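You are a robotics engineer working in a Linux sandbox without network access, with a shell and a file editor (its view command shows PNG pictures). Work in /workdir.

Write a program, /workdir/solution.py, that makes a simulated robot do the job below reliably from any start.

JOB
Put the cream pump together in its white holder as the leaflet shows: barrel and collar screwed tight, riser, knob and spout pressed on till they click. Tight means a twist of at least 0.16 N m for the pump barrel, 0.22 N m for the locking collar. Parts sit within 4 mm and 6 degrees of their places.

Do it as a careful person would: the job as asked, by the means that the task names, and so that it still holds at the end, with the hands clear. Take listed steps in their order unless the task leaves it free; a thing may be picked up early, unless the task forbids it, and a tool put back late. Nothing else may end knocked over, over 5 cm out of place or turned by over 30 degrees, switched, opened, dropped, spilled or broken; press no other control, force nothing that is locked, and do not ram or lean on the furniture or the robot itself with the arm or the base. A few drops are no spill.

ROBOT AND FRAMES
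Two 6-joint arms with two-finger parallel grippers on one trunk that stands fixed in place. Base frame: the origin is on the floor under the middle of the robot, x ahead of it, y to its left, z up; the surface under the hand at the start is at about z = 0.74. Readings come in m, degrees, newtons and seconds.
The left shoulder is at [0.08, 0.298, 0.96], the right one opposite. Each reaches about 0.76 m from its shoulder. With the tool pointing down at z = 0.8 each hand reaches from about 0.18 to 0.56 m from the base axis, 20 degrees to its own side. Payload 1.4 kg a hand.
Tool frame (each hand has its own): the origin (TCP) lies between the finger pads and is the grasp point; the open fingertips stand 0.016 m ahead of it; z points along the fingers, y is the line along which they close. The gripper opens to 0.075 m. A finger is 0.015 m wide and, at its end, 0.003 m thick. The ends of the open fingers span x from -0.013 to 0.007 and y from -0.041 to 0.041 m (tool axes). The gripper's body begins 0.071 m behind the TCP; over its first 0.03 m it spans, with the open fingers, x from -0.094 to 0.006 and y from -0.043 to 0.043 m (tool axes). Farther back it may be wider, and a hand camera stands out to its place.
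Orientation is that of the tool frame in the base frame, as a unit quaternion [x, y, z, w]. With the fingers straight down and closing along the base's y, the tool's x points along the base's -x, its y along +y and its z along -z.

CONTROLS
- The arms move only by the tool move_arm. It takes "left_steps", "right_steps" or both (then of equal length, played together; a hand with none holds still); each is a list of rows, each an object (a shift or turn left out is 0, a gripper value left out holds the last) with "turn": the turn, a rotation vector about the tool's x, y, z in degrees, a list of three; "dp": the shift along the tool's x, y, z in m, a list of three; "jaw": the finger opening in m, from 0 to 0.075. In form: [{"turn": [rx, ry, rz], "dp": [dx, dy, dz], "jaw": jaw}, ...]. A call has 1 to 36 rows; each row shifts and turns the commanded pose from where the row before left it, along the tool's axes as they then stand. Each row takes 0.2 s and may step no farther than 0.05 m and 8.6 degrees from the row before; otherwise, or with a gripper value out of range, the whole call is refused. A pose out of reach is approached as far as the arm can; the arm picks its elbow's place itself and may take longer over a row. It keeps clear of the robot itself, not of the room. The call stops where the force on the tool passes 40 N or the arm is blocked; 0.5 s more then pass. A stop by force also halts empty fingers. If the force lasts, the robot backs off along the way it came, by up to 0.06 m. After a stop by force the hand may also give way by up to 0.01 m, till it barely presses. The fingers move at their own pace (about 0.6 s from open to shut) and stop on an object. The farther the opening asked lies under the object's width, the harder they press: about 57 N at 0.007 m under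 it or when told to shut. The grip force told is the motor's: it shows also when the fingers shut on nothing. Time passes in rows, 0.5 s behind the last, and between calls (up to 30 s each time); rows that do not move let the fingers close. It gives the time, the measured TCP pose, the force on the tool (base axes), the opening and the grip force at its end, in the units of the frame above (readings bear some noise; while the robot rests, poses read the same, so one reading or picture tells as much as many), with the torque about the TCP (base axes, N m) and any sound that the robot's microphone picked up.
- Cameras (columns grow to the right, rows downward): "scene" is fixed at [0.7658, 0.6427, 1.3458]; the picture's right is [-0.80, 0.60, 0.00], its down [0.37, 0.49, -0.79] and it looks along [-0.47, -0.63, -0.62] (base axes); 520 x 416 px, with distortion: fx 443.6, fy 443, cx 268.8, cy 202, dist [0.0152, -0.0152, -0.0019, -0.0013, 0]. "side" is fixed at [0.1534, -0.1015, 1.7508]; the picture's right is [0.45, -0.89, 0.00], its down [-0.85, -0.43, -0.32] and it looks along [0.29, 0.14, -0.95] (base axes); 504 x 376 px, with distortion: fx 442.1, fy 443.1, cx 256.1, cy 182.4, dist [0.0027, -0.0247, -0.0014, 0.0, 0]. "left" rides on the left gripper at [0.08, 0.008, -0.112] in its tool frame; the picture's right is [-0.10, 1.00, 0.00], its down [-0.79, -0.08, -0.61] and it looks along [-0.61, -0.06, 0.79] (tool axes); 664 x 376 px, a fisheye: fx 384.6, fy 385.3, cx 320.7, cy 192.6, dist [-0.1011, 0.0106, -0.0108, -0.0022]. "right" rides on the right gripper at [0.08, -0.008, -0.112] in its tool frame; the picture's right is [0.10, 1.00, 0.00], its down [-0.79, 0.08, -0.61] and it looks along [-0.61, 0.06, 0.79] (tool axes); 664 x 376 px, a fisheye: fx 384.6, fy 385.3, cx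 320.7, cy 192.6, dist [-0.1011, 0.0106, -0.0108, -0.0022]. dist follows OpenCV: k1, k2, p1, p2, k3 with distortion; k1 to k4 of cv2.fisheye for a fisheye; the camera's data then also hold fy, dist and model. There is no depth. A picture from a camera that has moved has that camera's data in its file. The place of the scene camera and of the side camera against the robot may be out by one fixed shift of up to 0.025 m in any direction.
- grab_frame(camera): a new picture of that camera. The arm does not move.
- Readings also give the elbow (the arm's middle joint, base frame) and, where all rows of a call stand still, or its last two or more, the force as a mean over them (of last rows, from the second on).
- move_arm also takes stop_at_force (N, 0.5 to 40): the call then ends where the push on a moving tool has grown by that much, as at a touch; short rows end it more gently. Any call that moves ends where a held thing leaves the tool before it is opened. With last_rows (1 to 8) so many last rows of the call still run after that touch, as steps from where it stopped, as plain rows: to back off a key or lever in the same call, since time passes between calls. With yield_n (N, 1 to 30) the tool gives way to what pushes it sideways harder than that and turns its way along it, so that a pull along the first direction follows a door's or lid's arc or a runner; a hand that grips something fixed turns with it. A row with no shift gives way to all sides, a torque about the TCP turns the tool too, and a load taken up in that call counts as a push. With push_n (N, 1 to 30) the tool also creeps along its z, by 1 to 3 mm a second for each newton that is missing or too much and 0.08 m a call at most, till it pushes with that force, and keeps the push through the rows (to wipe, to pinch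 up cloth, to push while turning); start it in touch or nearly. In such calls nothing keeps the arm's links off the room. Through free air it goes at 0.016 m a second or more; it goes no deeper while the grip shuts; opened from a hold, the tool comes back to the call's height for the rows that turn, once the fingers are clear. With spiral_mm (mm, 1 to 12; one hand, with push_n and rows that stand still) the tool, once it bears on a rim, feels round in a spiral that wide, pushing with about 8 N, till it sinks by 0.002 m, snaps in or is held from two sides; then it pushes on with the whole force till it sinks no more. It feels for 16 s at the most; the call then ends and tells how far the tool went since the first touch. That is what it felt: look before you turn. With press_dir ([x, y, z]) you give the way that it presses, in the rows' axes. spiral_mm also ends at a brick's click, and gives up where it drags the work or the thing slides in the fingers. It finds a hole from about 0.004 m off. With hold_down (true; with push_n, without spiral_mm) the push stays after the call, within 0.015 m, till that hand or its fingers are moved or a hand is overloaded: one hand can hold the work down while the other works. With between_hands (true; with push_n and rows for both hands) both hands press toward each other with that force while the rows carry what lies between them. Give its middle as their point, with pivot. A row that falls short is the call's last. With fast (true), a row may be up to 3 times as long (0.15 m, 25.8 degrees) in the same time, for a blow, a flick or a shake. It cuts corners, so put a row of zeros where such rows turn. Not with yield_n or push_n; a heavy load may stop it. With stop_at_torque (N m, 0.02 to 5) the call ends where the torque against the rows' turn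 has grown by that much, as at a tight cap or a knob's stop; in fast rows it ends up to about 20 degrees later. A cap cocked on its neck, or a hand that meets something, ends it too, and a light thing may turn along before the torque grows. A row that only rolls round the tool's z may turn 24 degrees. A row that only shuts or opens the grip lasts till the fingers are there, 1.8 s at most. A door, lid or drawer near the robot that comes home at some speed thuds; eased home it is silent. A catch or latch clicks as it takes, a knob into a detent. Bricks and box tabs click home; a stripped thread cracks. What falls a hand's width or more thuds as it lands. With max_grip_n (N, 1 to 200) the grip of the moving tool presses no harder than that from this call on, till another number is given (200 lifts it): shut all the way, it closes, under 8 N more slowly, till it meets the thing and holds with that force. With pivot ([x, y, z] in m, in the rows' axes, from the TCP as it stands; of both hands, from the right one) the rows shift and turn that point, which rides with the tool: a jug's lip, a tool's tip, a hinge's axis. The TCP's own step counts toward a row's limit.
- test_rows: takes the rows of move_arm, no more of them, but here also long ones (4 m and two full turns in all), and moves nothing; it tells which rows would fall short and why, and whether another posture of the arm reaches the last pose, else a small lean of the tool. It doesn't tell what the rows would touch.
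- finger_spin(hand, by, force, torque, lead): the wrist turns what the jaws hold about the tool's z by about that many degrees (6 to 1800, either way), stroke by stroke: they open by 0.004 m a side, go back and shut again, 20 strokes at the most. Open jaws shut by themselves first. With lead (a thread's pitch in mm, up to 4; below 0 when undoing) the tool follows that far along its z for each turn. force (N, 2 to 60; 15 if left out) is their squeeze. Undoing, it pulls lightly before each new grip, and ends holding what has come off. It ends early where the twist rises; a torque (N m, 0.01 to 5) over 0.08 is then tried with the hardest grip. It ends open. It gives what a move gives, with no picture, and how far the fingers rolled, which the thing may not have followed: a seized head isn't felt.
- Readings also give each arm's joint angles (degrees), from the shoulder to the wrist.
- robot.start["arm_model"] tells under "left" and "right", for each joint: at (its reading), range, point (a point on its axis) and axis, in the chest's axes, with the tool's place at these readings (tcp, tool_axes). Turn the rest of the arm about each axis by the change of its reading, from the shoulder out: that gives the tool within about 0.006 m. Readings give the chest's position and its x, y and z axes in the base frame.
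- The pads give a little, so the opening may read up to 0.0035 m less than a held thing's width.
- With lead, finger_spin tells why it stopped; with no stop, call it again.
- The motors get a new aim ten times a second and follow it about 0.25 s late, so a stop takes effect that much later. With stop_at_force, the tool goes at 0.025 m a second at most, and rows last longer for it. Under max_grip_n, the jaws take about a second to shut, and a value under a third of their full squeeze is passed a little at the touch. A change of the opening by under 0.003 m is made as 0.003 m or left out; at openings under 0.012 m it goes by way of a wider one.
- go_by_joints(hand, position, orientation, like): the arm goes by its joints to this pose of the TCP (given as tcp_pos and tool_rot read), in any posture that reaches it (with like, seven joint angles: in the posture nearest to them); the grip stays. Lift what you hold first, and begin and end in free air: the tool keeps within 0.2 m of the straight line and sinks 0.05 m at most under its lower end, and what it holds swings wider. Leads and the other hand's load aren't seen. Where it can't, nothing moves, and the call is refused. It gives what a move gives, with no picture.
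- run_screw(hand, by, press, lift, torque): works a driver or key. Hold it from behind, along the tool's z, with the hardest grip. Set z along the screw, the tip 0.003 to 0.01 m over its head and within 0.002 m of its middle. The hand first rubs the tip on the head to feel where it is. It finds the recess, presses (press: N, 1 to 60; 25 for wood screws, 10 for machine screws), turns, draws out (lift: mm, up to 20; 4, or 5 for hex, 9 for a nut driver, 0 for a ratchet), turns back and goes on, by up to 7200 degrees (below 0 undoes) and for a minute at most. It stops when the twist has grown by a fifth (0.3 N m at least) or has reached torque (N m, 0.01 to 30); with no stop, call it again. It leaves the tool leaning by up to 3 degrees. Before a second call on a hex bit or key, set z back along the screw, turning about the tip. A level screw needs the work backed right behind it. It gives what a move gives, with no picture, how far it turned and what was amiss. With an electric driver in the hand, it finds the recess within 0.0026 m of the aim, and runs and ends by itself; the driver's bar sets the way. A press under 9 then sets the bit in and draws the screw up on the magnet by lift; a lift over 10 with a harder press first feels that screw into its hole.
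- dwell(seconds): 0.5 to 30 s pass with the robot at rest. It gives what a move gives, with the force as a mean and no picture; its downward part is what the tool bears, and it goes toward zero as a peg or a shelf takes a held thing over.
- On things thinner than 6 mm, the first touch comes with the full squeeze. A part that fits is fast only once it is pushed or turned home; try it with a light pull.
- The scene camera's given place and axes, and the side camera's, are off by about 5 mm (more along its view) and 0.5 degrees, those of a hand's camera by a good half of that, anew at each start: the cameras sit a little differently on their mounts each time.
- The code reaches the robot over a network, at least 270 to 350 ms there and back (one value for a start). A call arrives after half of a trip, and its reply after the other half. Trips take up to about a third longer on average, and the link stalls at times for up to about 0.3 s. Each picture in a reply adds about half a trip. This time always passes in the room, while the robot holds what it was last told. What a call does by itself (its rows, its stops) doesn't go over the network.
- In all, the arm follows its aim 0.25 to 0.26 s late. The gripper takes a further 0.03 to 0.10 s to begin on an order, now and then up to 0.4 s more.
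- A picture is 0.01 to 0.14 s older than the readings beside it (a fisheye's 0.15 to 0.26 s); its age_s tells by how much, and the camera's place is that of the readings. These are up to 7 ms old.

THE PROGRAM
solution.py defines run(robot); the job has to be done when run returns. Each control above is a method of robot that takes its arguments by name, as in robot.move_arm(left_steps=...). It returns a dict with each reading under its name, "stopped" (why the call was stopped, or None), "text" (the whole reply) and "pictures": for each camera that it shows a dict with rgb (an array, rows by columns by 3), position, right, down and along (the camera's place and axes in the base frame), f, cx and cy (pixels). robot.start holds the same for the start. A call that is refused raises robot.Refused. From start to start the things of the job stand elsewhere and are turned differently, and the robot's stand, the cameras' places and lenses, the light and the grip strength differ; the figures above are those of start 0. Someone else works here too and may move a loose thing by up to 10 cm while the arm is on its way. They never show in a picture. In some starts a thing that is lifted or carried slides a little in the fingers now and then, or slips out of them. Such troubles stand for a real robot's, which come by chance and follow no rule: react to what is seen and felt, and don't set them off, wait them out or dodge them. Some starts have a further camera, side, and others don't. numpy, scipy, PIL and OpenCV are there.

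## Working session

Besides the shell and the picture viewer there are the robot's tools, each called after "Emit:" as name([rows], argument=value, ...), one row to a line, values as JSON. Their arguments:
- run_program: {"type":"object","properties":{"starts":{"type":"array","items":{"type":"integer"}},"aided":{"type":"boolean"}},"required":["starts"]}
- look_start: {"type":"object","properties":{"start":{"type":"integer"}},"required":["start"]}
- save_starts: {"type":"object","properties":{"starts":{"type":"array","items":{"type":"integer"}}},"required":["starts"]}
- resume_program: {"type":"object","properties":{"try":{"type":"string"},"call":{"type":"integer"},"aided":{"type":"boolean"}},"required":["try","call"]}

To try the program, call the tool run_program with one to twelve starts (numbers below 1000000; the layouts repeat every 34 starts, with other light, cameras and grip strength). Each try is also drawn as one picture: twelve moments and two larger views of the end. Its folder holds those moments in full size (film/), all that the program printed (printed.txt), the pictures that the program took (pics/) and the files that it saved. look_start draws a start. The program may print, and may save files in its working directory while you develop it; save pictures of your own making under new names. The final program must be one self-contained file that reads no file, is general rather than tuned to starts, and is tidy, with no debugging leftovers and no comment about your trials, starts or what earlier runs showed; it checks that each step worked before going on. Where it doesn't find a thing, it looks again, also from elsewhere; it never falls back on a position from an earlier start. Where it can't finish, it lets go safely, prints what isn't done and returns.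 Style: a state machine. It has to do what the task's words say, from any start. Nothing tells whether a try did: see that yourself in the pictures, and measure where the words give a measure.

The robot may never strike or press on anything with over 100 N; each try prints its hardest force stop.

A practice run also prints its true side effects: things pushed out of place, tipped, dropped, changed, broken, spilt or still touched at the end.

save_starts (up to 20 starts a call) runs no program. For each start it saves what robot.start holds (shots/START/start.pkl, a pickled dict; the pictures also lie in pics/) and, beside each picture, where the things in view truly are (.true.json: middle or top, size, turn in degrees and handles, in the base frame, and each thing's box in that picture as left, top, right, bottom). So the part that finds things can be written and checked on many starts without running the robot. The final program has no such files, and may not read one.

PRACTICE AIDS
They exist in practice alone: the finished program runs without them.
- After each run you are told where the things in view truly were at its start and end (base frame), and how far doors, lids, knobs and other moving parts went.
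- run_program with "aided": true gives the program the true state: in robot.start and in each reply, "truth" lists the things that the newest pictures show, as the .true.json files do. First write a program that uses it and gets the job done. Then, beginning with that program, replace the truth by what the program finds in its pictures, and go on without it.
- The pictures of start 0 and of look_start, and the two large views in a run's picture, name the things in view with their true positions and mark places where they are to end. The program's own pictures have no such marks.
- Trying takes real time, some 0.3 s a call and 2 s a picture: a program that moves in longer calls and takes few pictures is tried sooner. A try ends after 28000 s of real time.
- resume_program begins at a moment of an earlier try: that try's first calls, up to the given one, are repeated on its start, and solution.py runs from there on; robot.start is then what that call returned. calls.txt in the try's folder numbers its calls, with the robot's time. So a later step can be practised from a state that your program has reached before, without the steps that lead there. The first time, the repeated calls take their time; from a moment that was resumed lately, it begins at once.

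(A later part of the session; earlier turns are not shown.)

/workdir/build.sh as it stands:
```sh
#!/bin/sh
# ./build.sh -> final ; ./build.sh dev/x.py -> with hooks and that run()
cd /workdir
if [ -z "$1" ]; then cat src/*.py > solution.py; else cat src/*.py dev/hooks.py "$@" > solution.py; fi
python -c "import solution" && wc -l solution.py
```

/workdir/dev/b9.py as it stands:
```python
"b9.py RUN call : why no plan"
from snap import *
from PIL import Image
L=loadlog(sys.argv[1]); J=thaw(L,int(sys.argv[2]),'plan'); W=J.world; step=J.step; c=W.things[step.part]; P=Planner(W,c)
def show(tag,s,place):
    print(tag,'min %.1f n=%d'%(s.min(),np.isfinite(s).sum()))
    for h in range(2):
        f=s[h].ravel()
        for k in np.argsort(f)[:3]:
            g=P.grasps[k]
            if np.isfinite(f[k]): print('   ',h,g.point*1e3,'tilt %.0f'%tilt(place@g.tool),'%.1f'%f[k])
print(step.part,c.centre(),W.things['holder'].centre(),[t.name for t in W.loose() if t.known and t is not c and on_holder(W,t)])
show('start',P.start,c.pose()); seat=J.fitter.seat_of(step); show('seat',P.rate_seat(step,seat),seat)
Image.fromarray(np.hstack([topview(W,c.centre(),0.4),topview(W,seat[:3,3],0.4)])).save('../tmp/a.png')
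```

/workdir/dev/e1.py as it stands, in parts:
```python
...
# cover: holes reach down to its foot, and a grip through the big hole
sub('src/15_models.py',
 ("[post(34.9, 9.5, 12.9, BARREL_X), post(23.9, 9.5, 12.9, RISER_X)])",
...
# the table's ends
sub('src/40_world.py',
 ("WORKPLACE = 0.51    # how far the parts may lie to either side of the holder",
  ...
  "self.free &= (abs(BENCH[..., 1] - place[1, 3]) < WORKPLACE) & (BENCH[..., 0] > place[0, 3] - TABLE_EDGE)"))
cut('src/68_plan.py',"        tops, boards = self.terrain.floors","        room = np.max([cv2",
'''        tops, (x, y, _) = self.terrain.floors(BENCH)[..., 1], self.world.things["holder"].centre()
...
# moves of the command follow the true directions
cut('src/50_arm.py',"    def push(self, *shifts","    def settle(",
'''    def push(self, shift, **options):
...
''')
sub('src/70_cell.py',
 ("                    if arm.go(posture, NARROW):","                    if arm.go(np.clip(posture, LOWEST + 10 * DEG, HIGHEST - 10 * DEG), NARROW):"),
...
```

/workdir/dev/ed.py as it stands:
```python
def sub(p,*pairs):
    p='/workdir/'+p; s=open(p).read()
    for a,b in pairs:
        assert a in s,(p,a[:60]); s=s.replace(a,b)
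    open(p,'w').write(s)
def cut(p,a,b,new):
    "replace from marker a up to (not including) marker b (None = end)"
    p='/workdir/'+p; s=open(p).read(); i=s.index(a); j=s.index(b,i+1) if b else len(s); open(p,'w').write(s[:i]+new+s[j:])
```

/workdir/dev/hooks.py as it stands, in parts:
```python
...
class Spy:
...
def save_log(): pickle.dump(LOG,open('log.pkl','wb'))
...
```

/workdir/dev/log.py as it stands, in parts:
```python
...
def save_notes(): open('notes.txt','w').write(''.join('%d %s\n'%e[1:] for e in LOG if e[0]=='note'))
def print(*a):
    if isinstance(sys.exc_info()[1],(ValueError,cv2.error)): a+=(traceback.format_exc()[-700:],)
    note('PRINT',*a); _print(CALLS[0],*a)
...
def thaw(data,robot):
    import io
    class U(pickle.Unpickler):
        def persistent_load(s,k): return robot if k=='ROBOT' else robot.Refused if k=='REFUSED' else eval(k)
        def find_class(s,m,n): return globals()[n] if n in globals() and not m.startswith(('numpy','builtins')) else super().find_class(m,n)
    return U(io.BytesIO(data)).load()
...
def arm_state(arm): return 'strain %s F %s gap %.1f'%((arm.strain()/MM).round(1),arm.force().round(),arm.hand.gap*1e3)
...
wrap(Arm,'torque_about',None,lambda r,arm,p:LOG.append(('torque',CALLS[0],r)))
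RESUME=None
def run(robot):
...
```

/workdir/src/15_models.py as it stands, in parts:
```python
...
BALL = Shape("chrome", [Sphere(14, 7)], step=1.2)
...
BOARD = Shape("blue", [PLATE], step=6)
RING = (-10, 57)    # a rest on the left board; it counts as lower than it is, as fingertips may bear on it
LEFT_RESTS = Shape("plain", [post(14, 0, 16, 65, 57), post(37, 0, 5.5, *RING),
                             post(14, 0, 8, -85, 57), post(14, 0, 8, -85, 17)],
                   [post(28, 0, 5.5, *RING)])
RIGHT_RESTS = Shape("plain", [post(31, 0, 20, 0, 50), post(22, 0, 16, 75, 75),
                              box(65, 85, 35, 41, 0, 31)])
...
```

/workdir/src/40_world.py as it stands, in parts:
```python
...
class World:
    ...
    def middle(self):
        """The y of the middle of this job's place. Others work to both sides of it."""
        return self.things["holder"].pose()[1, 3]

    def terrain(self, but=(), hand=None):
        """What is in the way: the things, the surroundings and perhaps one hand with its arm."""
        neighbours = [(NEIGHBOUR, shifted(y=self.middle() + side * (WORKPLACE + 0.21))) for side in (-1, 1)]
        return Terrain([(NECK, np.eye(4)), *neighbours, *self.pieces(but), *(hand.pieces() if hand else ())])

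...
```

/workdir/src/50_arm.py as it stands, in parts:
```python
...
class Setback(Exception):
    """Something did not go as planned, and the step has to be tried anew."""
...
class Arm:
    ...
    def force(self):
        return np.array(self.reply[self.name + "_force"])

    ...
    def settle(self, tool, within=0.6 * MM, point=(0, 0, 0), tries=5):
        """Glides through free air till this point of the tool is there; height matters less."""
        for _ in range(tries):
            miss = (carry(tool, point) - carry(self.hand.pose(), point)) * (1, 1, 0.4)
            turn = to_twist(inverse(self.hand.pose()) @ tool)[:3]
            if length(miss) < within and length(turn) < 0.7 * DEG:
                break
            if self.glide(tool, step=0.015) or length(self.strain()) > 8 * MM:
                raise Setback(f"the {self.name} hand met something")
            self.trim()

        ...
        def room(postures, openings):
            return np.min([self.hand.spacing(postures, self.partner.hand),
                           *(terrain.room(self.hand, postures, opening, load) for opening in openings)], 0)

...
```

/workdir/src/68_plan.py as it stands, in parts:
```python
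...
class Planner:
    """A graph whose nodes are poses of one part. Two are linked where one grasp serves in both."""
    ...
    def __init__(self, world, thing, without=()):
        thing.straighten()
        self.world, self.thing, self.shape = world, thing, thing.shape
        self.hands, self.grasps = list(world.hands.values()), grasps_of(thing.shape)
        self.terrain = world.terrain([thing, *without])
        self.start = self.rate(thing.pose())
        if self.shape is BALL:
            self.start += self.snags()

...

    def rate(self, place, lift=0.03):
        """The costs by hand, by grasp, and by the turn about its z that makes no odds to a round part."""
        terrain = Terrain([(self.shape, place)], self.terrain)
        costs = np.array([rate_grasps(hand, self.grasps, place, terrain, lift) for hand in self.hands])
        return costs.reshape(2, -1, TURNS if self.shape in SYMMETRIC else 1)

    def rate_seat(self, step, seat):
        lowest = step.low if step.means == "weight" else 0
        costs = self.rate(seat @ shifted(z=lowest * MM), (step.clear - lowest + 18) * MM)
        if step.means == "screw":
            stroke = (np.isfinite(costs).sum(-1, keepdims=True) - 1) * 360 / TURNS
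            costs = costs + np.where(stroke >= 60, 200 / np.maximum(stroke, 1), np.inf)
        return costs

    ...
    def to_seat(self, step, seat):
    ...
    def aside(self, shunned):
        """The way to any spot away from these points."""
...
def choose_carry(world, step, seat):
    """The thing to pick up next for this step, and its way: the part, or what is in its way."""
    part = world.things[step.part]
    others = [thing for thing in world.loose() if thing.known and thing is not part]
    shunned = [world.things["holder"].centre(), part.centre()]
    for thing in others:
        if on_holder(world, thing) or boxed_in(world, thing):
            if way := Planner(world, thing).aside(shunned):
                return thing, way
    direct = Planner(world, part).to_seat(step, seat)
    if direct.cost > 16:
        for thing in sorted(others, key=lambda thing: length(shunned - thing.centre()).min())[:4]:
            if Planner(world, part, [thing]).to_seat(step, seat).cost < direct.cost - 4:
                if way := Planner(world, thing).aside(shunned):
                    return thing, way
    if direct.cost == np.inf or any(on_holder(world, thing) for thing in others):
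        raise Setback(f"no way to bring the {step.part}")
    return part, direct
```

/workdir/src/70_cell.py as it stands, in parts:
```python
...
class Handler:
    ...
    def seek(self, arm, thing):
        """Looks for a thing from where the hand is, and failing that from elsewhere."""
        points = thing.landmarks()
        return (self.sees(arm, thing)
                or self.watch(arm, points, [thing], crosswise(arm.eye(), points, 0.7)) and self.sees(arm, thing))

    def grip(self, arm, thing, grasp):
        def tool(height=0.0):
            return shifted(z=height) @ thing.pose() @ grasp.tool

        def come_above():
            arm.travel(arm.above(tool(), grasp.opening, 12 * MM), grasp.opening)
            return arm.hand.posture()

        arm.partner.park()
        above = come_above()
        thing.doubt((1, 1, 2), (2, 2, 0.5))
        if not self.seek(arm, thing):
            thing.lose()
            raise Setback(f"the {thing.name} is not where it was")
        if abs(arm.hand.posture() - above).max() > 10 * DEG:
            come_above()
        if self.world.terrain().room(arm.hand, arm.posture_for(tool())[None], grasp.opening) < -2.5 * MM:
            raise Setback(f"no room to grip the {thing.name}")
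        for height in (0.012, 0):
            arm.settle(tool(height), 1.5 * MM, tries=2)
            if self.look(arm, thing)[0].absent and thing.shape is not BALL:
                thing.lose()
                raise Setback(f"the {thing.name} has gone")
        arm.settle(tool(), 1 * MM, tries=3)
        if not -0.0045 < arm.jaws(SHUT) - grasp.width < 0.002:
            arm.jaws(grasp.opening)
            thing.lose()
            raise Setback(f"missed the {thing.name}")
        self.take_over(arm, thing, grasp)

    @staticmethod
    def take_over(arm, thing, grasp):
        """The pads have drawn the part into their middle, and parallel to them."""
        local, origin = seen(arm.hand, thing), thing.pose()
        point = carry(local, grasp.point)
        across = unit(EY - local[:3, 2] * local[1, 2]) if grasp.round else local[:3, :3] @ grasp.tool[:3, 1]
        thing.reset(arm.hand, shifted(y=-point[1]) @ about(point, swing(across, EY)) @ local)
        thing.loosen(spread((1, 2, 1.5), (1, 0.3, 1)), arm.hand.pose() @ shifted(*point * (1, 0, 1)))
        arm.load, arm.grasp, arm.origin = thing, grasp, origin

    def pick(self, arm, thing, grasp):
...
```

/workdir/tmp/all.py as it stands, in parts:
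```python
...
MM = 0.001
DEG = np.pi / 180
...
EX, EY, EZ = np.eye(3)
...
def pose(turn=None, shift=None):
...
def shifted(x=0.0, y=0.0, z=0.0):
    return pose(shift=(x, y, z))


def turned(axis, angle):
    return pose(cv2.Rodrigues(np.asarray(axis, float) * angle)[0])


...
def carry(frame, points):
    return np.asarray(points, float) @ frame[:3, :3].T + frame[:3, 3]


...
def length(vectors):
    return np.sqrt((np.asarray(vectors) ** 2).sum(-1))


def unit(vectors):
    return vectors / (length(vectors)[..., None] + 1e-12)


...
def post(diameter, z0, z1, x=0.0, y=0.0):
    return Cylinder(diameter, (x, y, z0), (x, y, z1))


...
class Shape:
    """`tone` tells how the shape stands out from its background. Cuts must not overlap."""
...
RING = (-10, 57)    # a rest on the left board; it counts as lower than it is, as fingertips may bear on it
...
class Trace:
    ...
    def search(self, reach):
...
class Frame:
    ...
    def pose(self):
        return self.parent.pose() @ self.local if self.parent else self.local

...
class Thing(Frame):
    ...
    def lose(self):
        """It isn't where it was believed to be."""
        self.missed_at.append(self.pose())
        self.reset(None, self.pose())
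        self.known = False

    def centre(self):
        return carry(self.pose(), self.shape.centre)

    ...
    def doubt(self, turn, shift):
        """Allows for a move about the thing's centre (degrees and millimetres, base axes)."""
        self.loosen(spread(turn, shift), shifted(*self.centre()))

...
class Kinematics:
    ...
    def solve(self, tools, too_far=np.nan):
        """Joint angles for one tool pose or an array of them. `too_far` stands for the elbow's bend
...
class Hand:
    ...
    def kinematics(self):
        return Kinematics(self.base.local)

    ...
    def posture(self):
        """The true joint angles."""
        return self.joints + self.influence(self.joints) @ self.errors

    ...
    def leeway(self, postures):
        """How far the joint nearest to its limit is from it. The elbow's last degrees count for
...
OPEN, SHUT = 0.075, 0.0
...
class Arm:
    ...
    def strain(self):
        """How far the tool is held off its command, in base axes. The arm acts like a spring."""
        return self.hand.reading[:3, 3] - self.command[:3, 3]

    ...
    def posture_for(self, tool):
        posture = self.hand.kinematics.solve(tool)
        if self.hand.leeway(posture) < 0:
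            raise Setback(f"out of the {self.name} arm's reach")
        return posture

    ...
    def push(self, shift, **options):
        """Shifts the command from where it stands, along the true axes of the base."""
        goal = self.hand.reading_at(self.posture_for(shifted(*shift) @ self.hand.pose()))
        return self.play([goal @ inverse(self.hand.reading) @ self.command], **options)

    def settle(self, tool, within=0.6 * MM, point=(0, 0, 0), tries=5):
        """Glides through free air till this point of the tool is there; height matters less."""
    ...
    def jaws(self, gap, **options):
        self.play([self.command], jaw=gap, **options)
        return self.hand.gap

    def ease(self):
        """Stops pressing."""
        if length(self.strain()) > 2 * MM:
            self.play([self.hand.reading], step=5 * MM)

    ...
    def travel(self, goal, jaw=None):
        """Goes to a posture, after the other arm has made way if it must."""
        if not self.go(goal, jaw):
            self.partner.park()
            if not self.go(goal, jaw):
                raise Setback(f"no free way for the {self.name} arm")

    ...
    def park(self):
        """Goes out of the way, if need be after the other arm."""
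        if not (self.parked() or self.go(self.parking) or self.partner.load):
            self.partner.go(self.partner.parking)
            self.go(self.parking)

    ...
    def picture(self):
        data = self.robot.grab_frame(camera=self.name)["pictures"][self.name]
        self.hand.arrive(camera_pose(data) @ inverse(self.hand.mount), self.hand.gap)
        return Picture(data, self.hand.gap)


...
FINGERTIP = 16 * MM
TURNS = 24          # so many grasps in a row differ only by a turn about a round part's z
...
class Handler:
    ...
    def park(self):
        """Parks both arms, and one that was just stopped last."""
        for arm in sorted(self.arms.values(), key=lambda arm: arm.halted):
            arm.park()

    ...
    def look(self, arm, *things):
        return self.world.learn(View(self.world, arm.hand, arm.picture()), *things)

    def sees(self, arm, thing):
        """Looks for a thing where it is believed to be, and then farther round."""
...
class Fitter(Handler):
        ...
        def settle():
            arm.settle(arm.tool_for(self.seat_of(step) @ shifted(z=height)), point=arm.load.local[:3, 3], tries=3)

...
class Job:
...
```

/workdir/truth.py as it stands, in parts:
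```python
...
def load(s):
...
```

View /workdir/tmp/a.png

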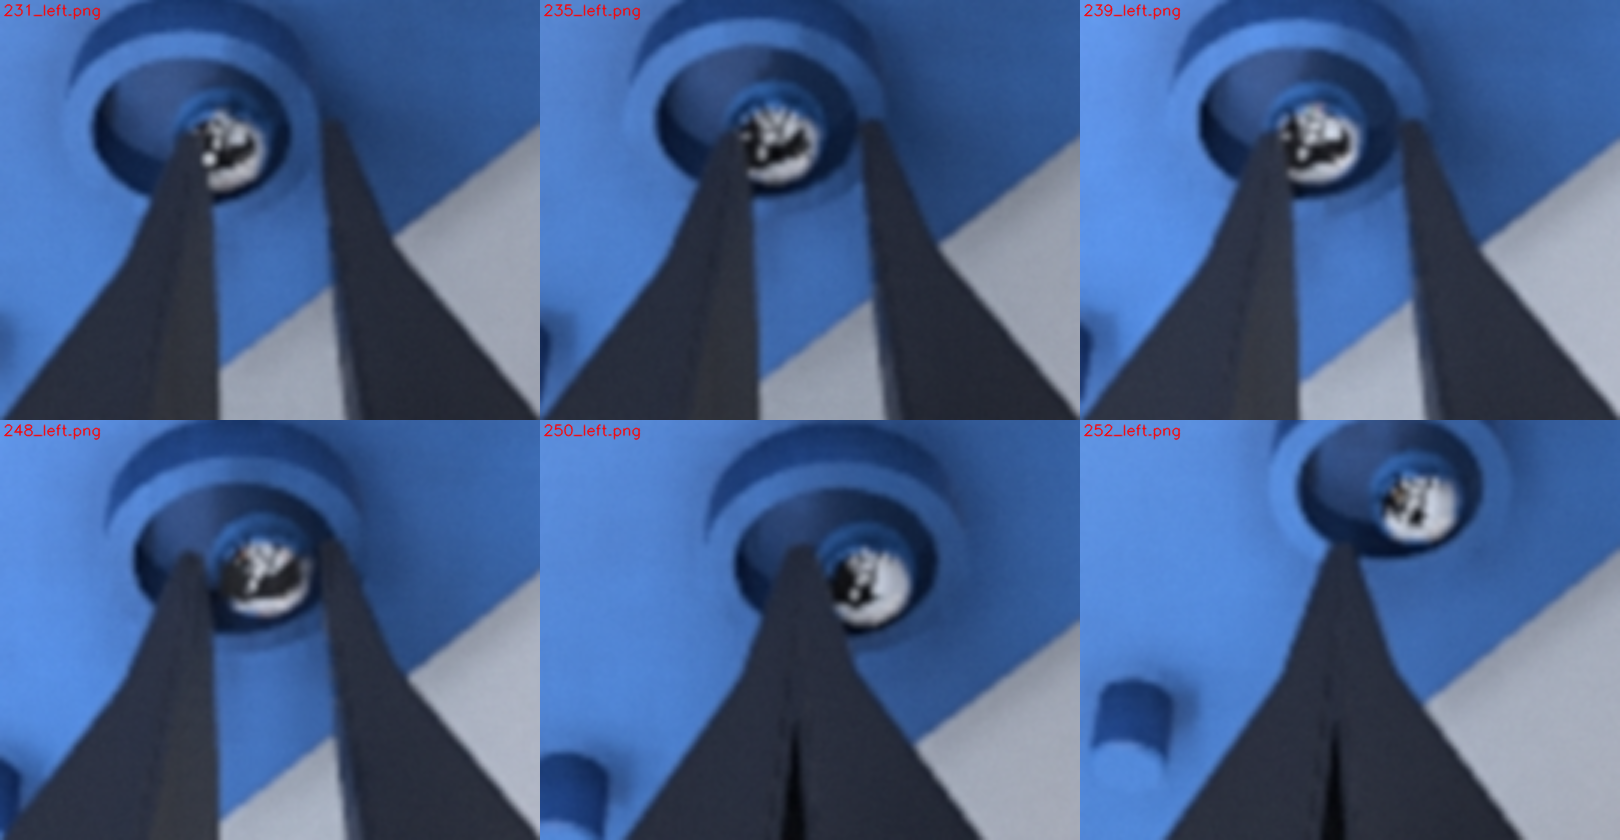

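```bash
cd /workdir/dev && cat > x22.py <<'E'
def run(robot):
    robot=Spy(robot)
    try:
        L=pickle.load(open('/workdir/runs/037_start97/log.pkl','rb')); e=[e for e in L if e[0]=='snap' and e[1]==174 and e[2]=='plan'][0]
        job=thaw(e[3],robot); CALLS[0]=174; del L
        F=job.fitter; W=job.world; arm=F.arms['left']; ball=W.things['first ball']; board=W.things['left board']; hand=arm.hand
        def ring(): return carry(board.pose(),np.r_[RING,7]*MM)
        def tip(): return (((carry(hand.pose(),(0,0,0.016))-ring())@FLAT+7*MM*EZ)*1e3).round(1)
        def say(tag): print(tag,tip(),arm_state(arm))
        arm.partner.park()
        def choose(pitch):
            global FLAT
            out=(ball.centre()-ring())*(1,1,0); best=[]
            for sgn in (1,-1):
                x=sgn*unit(out); R=pose(np.c_[x,np.cross(-EZ,x),-EZ])
                for p in (pitch,-pitch):
                    T=R@turned(EY,p*DEG)@shifted(z=2.5*MM-FINGERTIP)
                    if T[2,0]<=1e-6: best.append((hand.leeway(hand.kinematics.solve(shifted(*ball.centre())@T)),T,np.c_[x,np.cross(-EZ,x),EZ]))
            print('leeway',[round(b[0]/DEG) for b in best],'out',(out*1e3).round(1)); _,T,FLAT=max(best,key=lambda b:b[0]); return T
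        T=choose(20)
        arm.travel(arm.posture_for(shifted(*ring()+0.04*EZ)@T),0.016); F.sees(arm,ball)
        for pitch in (20,0):
            T=choose(pitch)
            def over(): return shifted(*ring()+0.014*EZ)@T
            arm.settle(over()); F.look(arm,ball); arm.settle(over()); F.look(arm,ball); say('over ring'); print('ball',((ball.centre()-ring())@FLAT*1e3).round(1))
            for i in range(10):
                arm.push(-2*MM*EZ,step=1.1*MM); say(' down')
                if arm.strain()[2]>5*MM: break
            arm.picture()
            arm.jaws(SHUT); say('shut'); arm.picture()
            arm.ease(); arm.push(0.025*EZ,step=0.008); say('up'); arm.picture()
            if hand.gap>0.005: break
            arm.jaws(0.016); F.sees(arm,ball)
    except BaseException: print(traceback.format_exc()[-900:])
    save_log(); save_notes()
E
cd .. && ./build.sh dev/log.py dev/x22.py
```

```text
2683 solution.py
```

Emit:
resume_program(try="037_start97", call=174)

```text
start 97: the program ran to its end; ended at 475 s after 23 calls; force stops 0; side effects: pump ball1 is still touched; picture: runs/039_start97/film.png
truly, at the start (base frame, m): valve body middle [0.437, 0.408, 0.767], turned -119.0 degrees; valve ball middle [0.628, 0.19, 0.747], turned -168.0 degrees; valve ball middle [0.524, 0.245, 0.755], turned 34.0 degrees; return spring middle [0.417, 0.215, 0.775], turned 10.0 degrees; pump plunger middle [0.382, 0.269, 0.785], turned 33.0 degrees; cover plate middle [0.533, -0.193, 0.754], turned 20.0 degrees; pump barrel middle [0.367, 0.129, 0.764], turned -161.0 degrees; riser tube middle [0.527, -0.286, 0.808], turned -94.0 degrees; locking collar middle [0.365, -0.364, 0.757], turned -54.0 degrees; pump knob middle [0.621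, -0.072, 0.752], turned -82.0 degrees; pump spout middle [0.522, -0.361, 0.779], turned -94.0 degrees; green plug middle [0.35, 0.558, 0.747], turned -90.0 degrees; red plug middle [0.434, 0.558, 0.747], turned -90.0 degrees; blue plug middle [0.392, 0.628, 0.747], turned -90.0 degrees; drying board middle [0.477, -0.282, 0.76], turned -94.0 degrees; yellow plug middle [0.476, 0.628, 0.747], turned -90.0 degrees
truly, at the end (base frame, m): valve body middle [0.538, 0.001, 0.768], turned -90.0 degrees; valve ball middle [0.628, 0.19, 0.747], turned -168.0 degrees; valve ball middle [0.524, 0.246, 0.774], turned 34.0 degrees; return spring middle [0.418, 0.215, 0.775], turned 10.0 degrees; pump plunger middle [0.382, 0.269, 0.785], turned 33.0 degrees; cover plate middle [0.533, -0.193, 0.754], turned 20.0 degrees; pump barrel middle [0.368, 0.129, 0.764], turned -162.0 degrees; riser tube middle [0.527, -0.286, 0.808], turned -94.0 degrees; locking collar middle [0.365, -0.364, 0.757], turned -54.0 degrees; pump knob middle [0.621, -0.072, 0.752], turned -82.0 degrees; pump spout middle [0.522, -0.361, 0.779], turned -94.0 degrees; drying board middle [0.463, 0.254, 0.752], turned -109.0 degrees; green plug middle [0.35, 0.558, 0.747], turned -90.0 degrees; leaflet middle [0.788, -0.038, 0.873], turned -100.0 degrees; drying board middle [0.477, -0.282, 0.76], turned -94.0 degrees; yellow plug middle [0.476, 0.628, 0.747], turned -90.0 degrees
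175 leeway [-59, 43] out [ 6.4 -1.3  0. ]
177 leeway [-61, 43] out [ 7.2 -0.7  0. ]
183 over ring [-0.3 -0.3 18.3] strain [-0.3  0.2 -0.1] F [-2.  1.  3.] gap 16.4
183 ball [-6.6  0.3 -0.1]
184  down [-0.2 -0.  16.9] strain [-0.3  0.6  0.4] F [-1. -0.  2.] gap 16.4
185  down [-0.5  1.1 14.8] strain [0.  1.6 0.3] F [-0.  0.  1.] gap 16.4
186  down [ 0.1  0.7 13.3] strain [-0.5  1.3  0.9] F [-0.  0.  2.] gap 16.4
187  down [ 0.6  1.  11.2] strain [-1.1  1.6  0.8] F [ 0. -0.  2.] gap 16.4
188  down [1.  0.4 9.9] strain [-1.4  1.1  1.4] F [-5.  0.  4.] gap 16.4
189  down [1.1 0.3 9.5] strain [-1.5  1.   3. ] F [-4.  1.  6.] gap 16.4
190  down [1.2 0.4 8.9] strain [-1.6  1.1  4.4] F [-5.  2.  9.] gap 16.4
191  down [1.3 0.3 8.6] strain [-1.6  1.1  6.1] F [-4.  0. 12.] gap 16.4
193 shut [0.8 1.1 8.2] strain [-1.   1.8  5.8] F [-7. -0. 12.] gap 11.5
196 up [ 0.9  2.1 29.7] strain [-0.1  1.  -3.3] F [ 0.  0. -3.] gap 11.9
```

```bash
cd /workdir/dev; cat ../runs/03[57]_start*/notes.txt | grep "< grip\|< align" | python -c "
import sys,re,numpy as np
F={'grip':[],'align':[]}
for l in sys.stdin:
    f=[float(x) for x in re.search(r'F \[(.*?)\]',l).group(1).split()]; F['grip' if 'grip' in l else 'align'].append(f)
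for k,v in F.items():
    v=np.array(v); print(k,len(v),np.percentile(v[:,2],[0,1,50,90,99,100]),np.sort(v[:,2])[-12:],np.percentile(np.hypot(v[:,0],v[:,1]),[50,99,100]))
"; grep "< grip" ../runs/03[57]_start*/notes.txt | grep -E "F \[[^]]* (1[0-9]|2[0-9])\.\]" | cut -c9-130
```

```text
grip 261 [-2.  -1.   2.   4.  26.8 29. ] [ 5.  6.  6.  6.  7.  7.  8. 12. 26. 28. 28. 29.] [ 2.23606798  8.7213192  11.18033989]
align 286 [-5.   -4.   -1.    1.    2.15  8.  ] [2. 2. 2. 2. 2. 2. 2. 2. 2. 3. 6. 8.] [ 4.12310563 11.20034518 11.66190379]
037_start83/notes.txt:439   < grip strain [-1.1 -0.3 -0. ] F [-2. -1. 12.] gap 55.8 off [ 0.   0.   0.   0.2 -0.  -1. ]
037_start97/notes.txt:186   < grip strain [-1.1  0.2  2. ] F [ 4. -2. 29.] gap 10.9 off [-0.5 -0.5  0.4  1.4 -1.4 -4.6]
037_start97/notes.txt:235   < grip strain [ 4.  -0.3  0.9] F [-4. -3. 28.] gap 11.2 off [-0.4  0.1 -0.  -0.3 -1.2 -2. ]
037_start97/notes.txt:286   < grip strain [-0.9 -0.1  2. ] F [ 0.  2. 26.] gap 11.2 off [ 0.3 -0.5 -0.1  1.4  0.8 -4.8]
037_start97/notes.txt:337   < grip strain [4.2 7.5 2.1] F [-2. -4. 28.] gap 10.5 off [-2.   0.5 -0.3 -2.3 -8.5 -3.7]
```

```bash
cd /workdir/dev && python - <<'E'
from ed import *
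sub('src/15_models.py',('''RING = (-10, 57)    # a rest on the left board; it counts as lower than it is, as fingertips may bear on it
LEFT_RESTS = Shape("plain", [post(14, 0, 16, 65, 57), post(37, 0, 5.5, *RING),
                             post(14, 0, 8, -85, 57), post(14, 0, 8, -85, 17)],
                   [post(28, 0, 5.5, *RING)])
''','''RING = (-10, 57)        # a rest on the left board that a ball can lie in
LEFT_RESTS = Shape("plain", [post(14, 0, 16, 65, 57), post(36.5, 0, 9.5, *RING),
                             post(14, 0, 8, -85, 57), post(14, 0, 8, -85, 17)],
                   [post(27, 0, 9.5, *RING)])
'''))
sub('src/40_world.py',('''    def terrain(self, but=(), hand=None):''','''    def ring_offset(self, thing):
        """For a ball in the ring, where it lies from the ring's middle. Otherwise None."""
        offset = thing.centre() - carry(self.things["left board"].pose(), np.r_[RING, 7] * MM)
        return offset * (1, 1, 0) if thing.shape is BALL and length(offset) < 0.013 else None

    def terrain(self, but=(), hand=None):'''))
cut('src/68_plan.py','''        self.start = self.rate(thing.pose())
''','''    def rate(self, place''','''        offset = world.ring_offset(thing)
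        self.start = self.rate(thing.pose()) if offset is None else self.rate_in_ring(offset)

''')
sub('src/68_plan.py',('''    def rate_seat(self, step, seat):''','''    def rate_in_ring(self, offset):
        """The fingers get down to a ball in the ring only corner first, closing along the wall."""
        place = self.thing.pose()
        tools = place @ np.array([grasp.tool for grasp in self.grasps])
        snags = (tools[:, :3, 1] @ offset / (2 * MM)) ** 2 + 40 * (tools[:, 2, 0] + np.sin(20 * DEG)) ** 2
        return self.rate(shifted(z=0.012) @ place) + snags.reshape(-1, TURNS)

    def rate_seat(self, step, seat):'''),('''    direct = Planner(world, part).to_seat(step, seat)
''','''    if world.ring_offset(part) is not None:     # the hold on it will be too shallow for work
        if way := Planner(world, part).aside(shunned[:1]):
            return part, way
    direct = Planner(world, part).to_seat(step, seat)
'''))
cut('src/70_cell.py','''    def grip(self, arm, thing, grasp):''','''    @staticmethod
    def take_over''','''    def grip(self, arm, thing, grasp):
        def come_above():
            arm.travel(arm.above(thing.pose() @ grasp.tool, grasp.opening, 12 * MM), grasp.opening)
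            return arm.hand.posture()

        arm.partner.park()
        above = come_above()
        thing.doubt((1, 1, 2), (2, 2, 0.5))
        if not self.seek(arm, thing):
            thing.lose()
            raise Setback(f"the {thing.name} is not where it was")
        if abs(arm.hand.posture() - above).max() > 10 * DEG:
            come_above()
        (self.close_in if self.world.ring_offset(thing) is None else self.delve)(arm, thing, grasp)
        if not -0.0045 < arm.jaws(SHUT) - grasp.width < 0.002:
            arm.jaws(grasp.opening)
            thing.lose()
            raise Setback(f"missed the {thing.name}")
        self.take_over(arm, thing, grasp)

    def close_in(self, arm, thing, grasp):
        """Brings the open fingers round a thing, by sight."""
        def tool(height=0.0):
            return shifted(z=height) @ thing.pose() @ grasp.tool

        if self.world.terrain().room(arm.hand, arm.posture_for(tool())[None], grasp.opening) < -2.5 * MM:
            raise Setback(f"no room to grip the {thing.name}")
        for height in (0.012, 0):
            arm.settle(tool(height), 1.5 * MM, tries=2)
            if self.look(arm, thing)[0].absent and thing.shape is not BALL:
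                thing.lose()
                raise Setback(f"the {thing.name} has gone")
        arm.settle(tool(), 1 * MM, tries=3)

    def delve(self, arm, ball, grasp):
        """The fingers fit into the ring only in its middle, and hardly wider open than the ball."""
        tool = shifted(*0.014 * EZ - self.world.ring_offset(ball)) @ ball.pose() @ grasp.tool
        arm.jaws(grasp.width + 1.4 * MM)
        arm.settle(tool)
        self.look(arm, ball)
        arm.settle(tool)
        for _ in range(10):
            if arm.push(-2 * MM * EZ, step=1.1 * MM) or arm.strain()[2] > 4.5 * MM:
                break

''')
sub('src/50_arm.py',('''            if length(miss) < within and length(turn) < 0.7 * DEG:
                break
''','''            if length(miss) < within and length(turn) < 0.7 * DEG or self.force()[2] > 11:
                break
'''),('''        """Glides through free air till this point of the tool is there; height matters less."""''','''        """Glides through free air till this point of the tool is there (its height matters less),
        or till the tool bears on something."""'''))
sub('dev/log.py',('RESUME=None',"RESUME=('037_start97',174,'plan')"))
E
python b9.py 037_start97 174; python b9.py 035_start63 83; cd .. && cat > dev/x23.py <<'E'
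_adv=Job.advance
def adv(self):
    _adv(self); return None
Job.advance=adv
E
./build.sh dev/log.py dev/x23.py
```

```text
first ball [0.531 0.246 0.755] [0.541 0.002 0.75 ] []
start min 0.5 n=179
    0 [0. 0. 7.] tilt 20 0.5
    0 [0. 0. 7.] tilt 20 0.7
    0 [0. 0. 7.] tilt 20 1.0
seat min 1.3 n=158
    0 [0. 0. 7.] tilt 30 1.3
    0 [0. 0. 7.] tilt 30 1.3
    0 [0. 0. 7.] tilt 30 1.3
    1 [0. 0. 7.] tilt 30 1.4
    1 [0. 0. 7.] tilt 30 1.4
    1 [0. 0. 7.] tilt 40 1.5
first ball [0.528 0.25  0.755] [0.538 0.005 0.75 ] []
start min 0.6 n=178
    0 [0. 0. 7.] tilt 20 0.6
    0 [0. 0. 7.] tilt 20 0.7
    0 [0. 0. 7.] tilt 20 0.9
seat min 1.3 n=158
    0 [0. 0. 7.] tilt 30 1.3
    0 [0. 0. 7.] tilt 30 1.3
    0 [0. 0. 7.] tilt 30 1.3
    1 [0. 0. 7.] tilt 30 1.4
    1 [0. 0. 7.] tilt 30 1.4
    1 [0. 0. 7.] tilt 40 1.5
2675 solution.py
```

Emit:
resume_program(try="037_start97", call=174)

```text
start 97: the program ran to its end; ended at 539 s after 67 calls; force stops 0; side effects: none; picture: runs/040_start97/film.png
truly, at the start (base frame, m): valve body middle [0.437, 0.408, 0.767], turned -119.0 degrees; valve ball middle [0.628, 0.19, 0.747], turned -168.0 degrees; valve ball middle [0.524, 0.245, 0.755], turned 34.0 degrees; return spring middle [0.417, 0.215, 0.775], turned 10.0 degrees; pump plunger middle [0.382, 0.269, 0.785], turned 33.0 degrees; cover plate middle [0.533, -0.193, 0.754], turned 20.0 degrees; pump barrel middle [0.367, 0.129, 0.764], turned -161.0 degrees; riser tube middle [0.527, -0.286, 0.808], turned -94.0 degrees; locking collar middle [0.365, -0.364, 0.757], turned -54.0 degrees; pump knob middle [0.621, -0.072, 0.752], turned -82.0 degrees; pump spout middle [0.522, -0.361, 0.779], turned -94.0 degrees; green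 plug middle [0.35, 0.558, 0.747], turned -90.0 degrees; red plug middle [0.434, 0.558, 0.747], turned -90.0 degrees; blue plug middle [0.392, 0.628, 0.747], turned -90.0 degrees; drying board middle [0.477, -0.282, 0.76], turned -94.0 degrees; yellow plug middle [0.476, 0.628, 0.747], turned -90.0 degrees
truly, at the end (base frame, m): valve body middle [0.538, 0.001, 0.768], turned -90.0 degrees; valve ball middle [0.628, 0.19, 0.747], turned -168.0 degrees; valve ball middle [0.538, 0.029, 0.769], turned 13.0 degrees; return spring middle [0.418, 0.215, 0.775], turned 10.0 degrees; pump plunger middle [0.382, 0.269, 0.785], turned 33.0 degrees; cover plate middle [0.533, -0.193, 0.754], turned 20.0 degrees; pump barrel middle [0.368, 0.129, 0.764], turned -162.0 degrees; riser tube middle [0.527, -0.286, 0.808], turned -94.0 degrees; locking collar middle [0.365, -0.364, 0.757], turned -54.0 degrees; pump knob middle [0.621, -0.072, 0.752], turned -82.0 degrees; pump spout middle [0.522, -0.361, 0.779], turned -94.0 degrees; leaflet middle [0.788, -0.038, 0.873], turned -100.0 degrees; drying board middle [0.463, 0.254, 0.752], turned -109.0 degrees; drying board middle [0.477, -0.282, 0.76], turned -94.0 degrees; yellow price ticket middle [0.5, -0.729, 0.77], turned -90.0 degrees
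241 The first ball is in place.
```

```bash
cd /workdir/dev && sed -i "s/^RESUME=.*/RESUME=None/" log.py; f() { awk -v a=$2 -v b=$3 '$1>=a && $1<=b' ../runs/037_start$1/notes.txt | grep -v "${4:-    look}" | cut -c1-150; echo; }; f 87 174 220 "^[0-9]*      [a-z]* *[a-z]* \[" | head -12; grep "ball" ../runs/037_start93/notes.txt | grep -v look | head -24 | cut -c1-140; f 87 815 1008 | head -40; f 92 614 834 | head -30
```

```text
174     look l body 0.74/85 body [491.   2. 769.] t0 y-91
174   < measure True [0. 0. 0. 0. 0. 0.] strain [0.2 0.1 0.8] F [ 1. -0.  2.] gap 75.0
174 == advance first ball t=331 cpu=59 mem=337
174 PRINT The first ball is in place.
174 == plan second ball t=331 cpu=59 mem=337
174   plan second ball [563. 137. 747.] t0 y0 | left cost 2.7 at [0. 0. 7.] tilt 30>30 seat
174 == fetch second ball t=331 cpu=59 mem=337
177     look l 
177 PRINT Setback: no room to grip the second ball.
177 == recover second ball t=338 cpu=60 mem=337
177 == survey second ball t=338 cpu=60 mem=337
215 == plan second ball t=442 cpu=74 mem=337
44      first ball [448. 169. 755.] t0 y0
44      second ball UNKNOWN
81      first ball [442.  73. 747.] t0 y0
81      second ball UNKNOWN
120 == plan first ball t=301 cpu=67 mem=383
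120   plan first ball [442.  73. 747.] t0 y0 | left cost 1.7 at [0. 0. 7.] tilt 0>0 seat
120 == fetch first ball t=301 cpu=68 mem=383
131 == insert first ball t=320 cpu=69 mem=383
140 == fasten first ball t=332 cpu=70 mem=383
140 == check first ball t=332 cpu=70 mem=383
144 == advance first ball t=340 cpu=71 mem=383
144 PRINT The first ball is in place.
144 == plan second ball t=340 cpu=71 mem=383
144   plan second ball [-0. -0.  7.] t0 y0 | left cost 1.7 at [0. 0. 7.] tilt 0>0 seat
144 == check second ball t=340 cpu=71 mem=383
150 PRINT Setback: the second ball is not on its seat.
150 == recover second ball t=352 cpu=74 mem=383
150 == survey second ball t=352 cpu=74 mem=383
190      first ball [389. -20. 768.] t1 y-90
190      second ball [449. 169. 755.] t0 y0
190 == plan second ball t=465 cpu=90 mem=383
190   plan second ball [449. 169. 755.] t0 y0 | left cost 2.0 at [0. 0. 7.] tilt 10>10 seat
190 == fetch second ball t=465 cpu=91 mem=383
199 == insert second ball t=491 cpu=91 mem=383
815   < measure True [-0.9  0.2  0.  -0.3 -0.4 -0.4] strain [-0.3 -0.5  0.9] F [-1. -1.  2.] gap 74.6
815 == advance knob t=1399 cpu=120 mem=344
815 PRINT The knob is in place.
815 == plan spout t=1399 cpu=120 mem=344
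815   plan spout [ 495. -313.  779.] t1 y-91 | right cost 1.5 at [ 0.  0. 17.] tilt 29>30 seat
815 == fetch spout t=1399 cpu=121 mem=344
825   < grip strain [ 0.3  0.2 -0.4] F [ 4. -2. -0.] gap 24.0 off [ 0.1  0.  -0.   0.  -0.1  1.5]
827 == insert spout t=1417 cpu=122 mem=344
831   < watch left True
836   < align None [ 0.2  0.1 -0.5  0.2 -0.1 21. ] strain [-0.2  0.1  0.7] F [-6. -3. -2.] gap 24.0
836   < offer None [ 0.2  0.1 -0.5  0.2 -0.1 21. ] strain [-0.2  0.1  0.7] F [-6. -3. -2.] gap 24.0
839   > peck [ 0.8  0.2 -0.3 -0.5  2.3  9.7] strain [2.1 0.7 5.4] F [ 2.  1. 11.] gap 24.0
848   < align None [-0.  -0.1  0.1 -0.2  0.2 13.9] strain [0.1 0.1 0. ] F [-3. -2. -2.] gap 24.0
872   < peck False [ 0.3 -0.2  0.2  0.3  1.4  9.7] strain [-4.4 -3.7  5.3] F [4. 2. 8.] gap 24.0
872   < lower False [ 0.3 -0.2  0.2  0.3  1.4  9.7] strain [-4.4 -3.7  5.3] F [4. 2. 8.] gap 24.0
877   < watch left True
889   < align None [ 0.1 -0.  -0.  -0.   0.2 20.8] strain [0.1 0.  0.1] F [0. 1. 1.] gap 24.0
889   < offer None [ 0.1 -0.  -0.  -0.   0.2 20.8] strain [0.1 0.  0.1] F [0. 1. 1.] gap 24.0
892   > peck [ 0.6  0.  -0.2 -0.1  0.7  9.2] strain [ 0.5 -0.   4.8] F [3. 2. 9.] gap 24.0
903   < align None [-0.1 -0.3  0.1  0.2 -0.2 15. ] strain [-0.3  0.1  0.5] F [ 0. -1.  2.] gap 24.0
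927   < peck False [ 1.  -0.3 -0.5 -2.4  1.5 10. ] strain [ 3.2 -1.3  5.7] F [ 2.  1. 11.] gap 24.0
927   < lower False [ 1.  -0.3 -0.5 -2.4  1.5 10. ] strain [ 3.2 -1.3  5.7] F [ 2.  1. 11.] gap 24.0
930     NOT SEEN
932   < watch left True
942   < align None [ 0.  -0.4  0.2 -0.2 -0.1 20.6] strain [0.3 0.2 0.5] F [-4. -1. -1.] gap 24.0
942   < offer None [ 0.  -0.4  0.2 -0.2 -0.1 20.6] strain [0.3 0.2 0.5] F [-4. -1. -1.] gap 24.0
945   > peck [ 0.8  0.2  0.2 -0.7  2.2 11.3] strain [2.4 0.4 5.8] F [ 3.  1. 10.] gap 24.0
956   < align None [-0.2  0.1  0.1  0.   0.5 16.6] strain [ 0.2 -0.   0.2] F [4. 3. 2.] gap 24.0
979   < peck True [ 0.9  0.4 -0.2  1.6  1.5  8.9] strain [-3.8 -2.   3. ] F [3. 3. 1.] gap 24.0
980   > peck [ 0.9  0.5 -0.3  1.6  1.6  7. ] strain [-3.7 -2.   4.1] F [-0.  0.  2.] gap 24.0
987   < align None [ 0.2 -0.   0.  -0.2 -0.3 12.9] strain [-0.2  0.1  0.3] F [-5. -4. -1.] gap 24.0
988   < peck True [-0.  -0.1  0.1  0.8  0.6  2.9] strain [ 0.6 -0.8  0.9] F [1. 1. 2.] gap 24.0
989   < lower True [0.2 0.1 0.2 0.6 1.4 0.9] strain [ 1.3 -0.6  1.9] F [3. 1. 5.] gap 24.0
989 == fasten spout t=1669 cpu=134 mem=344
1004   > move_arm None heard: snap
1004   < press None [ 0.2 -0.5 -0.1  1.6  0.2 -3.9] strain [16.3  7.7 18.9] F [ 1.  0. 20.] gap 24.0
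1004 == check spout t=1684 cpu=134 mem=344
1008   < measure True [ 0.7 -0.3 -0.4  0.4  0.2  0.2] strain [ 0.1 -0.  -0.4] F [-2. -1. -3.] gap 35.2
1008 == advance spout t=1689 cpu=134 mem=344
1008 PRINT The spout is in place.
614   < measure True [-1.   9.1 -0.  -1.6  0.2  1. ] strain [-0.3 -0.2  0.2] F [ 2.  0. -2.] gap 66.7
614 == advance cover t=1147 cpu=142 mem=392
614 PRINT The cover is in place.
614 == plan collar t=1147 cpu=142 mem=392
614   plan collar [235.  15. 750.] t1 y-107 | left cost 3.0 at [ 0.  0. 12.] tilt 20>20 seat
614 == fetch collar t=1147 cpu=142 mem=392
624   < grip strain [-0.  -0.3 -0.5] F [-2.  1.  4.] gap 47.9 off [-0.1  0.2 -0.1  0.   0.   0.7]
626 == insert collar t=1179 cpu=150 mem=392
630   < watch right True
645   < align None [-0.1  0.2 -0.  -0.1 -0.3 59.9] strain [-0.1 -0.  -0.2] F [ 5. -4.  1.] gap 47.9
645   < offer None [-0.1  0.2 -0.  -0.1 -0.3 59.9] strain [-0.1 -0.  -0.2] F [ 5. -4.  1.] gap 47.9
648   > peck [-0.1 -0.1  0.   1.1 -0.2 53.1] strain [ 0.5 -0.9  4.4] F [ 0. -1.  2.] gap 47.9
655   < align None [ 0.1 -0.1  0.  -0.3  0.5 59.4] strain [0.1 0.2 0.2] F [-4.  2. -4.] gap 47.9
656   < peck True [ 0.   0.1  0.  -0.1 -0.8 50.4] strain [-0.9 -0.3  2.2] F [-1.  1.  1.] gap 47.9
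669   < lower True [ 0.1 -0.4  0.   0.5 -0.7 10. ] strain [-1.  -0.6  4. ] F [ 3. -3.  5.] gap 47.9
669 == fasten collar t=1234 cpu=154 mem=392
828   < screw None [-0.4 -0.5  0.   0.  -0.3  1.8] strain [1.3 1.  4.5] F [ 4. -4. 11.] gap 46.5
828 == check collar t=1482 cpu=155 mem=392
833   < watch left True
834   < measure True [-1.3  0.4 -0.   0.1  0.3  0.9] strain [-0.4  0.6  0.4] F [ 0. -0.  3.] gap 74.6
834 == advance collar t=1494 cpu=156 mem=392
834 PRINT The collar is in place.
834 == plan knob t=1494 cpu=156 mem=392
834   plan knob [ 450. -156.  750.] t0 y82 | right cost 1.1 at [ 0.  0. 18.] tilt 20>20 seat
834 == fetch knob t=1494 cpu=156 mem=392
```

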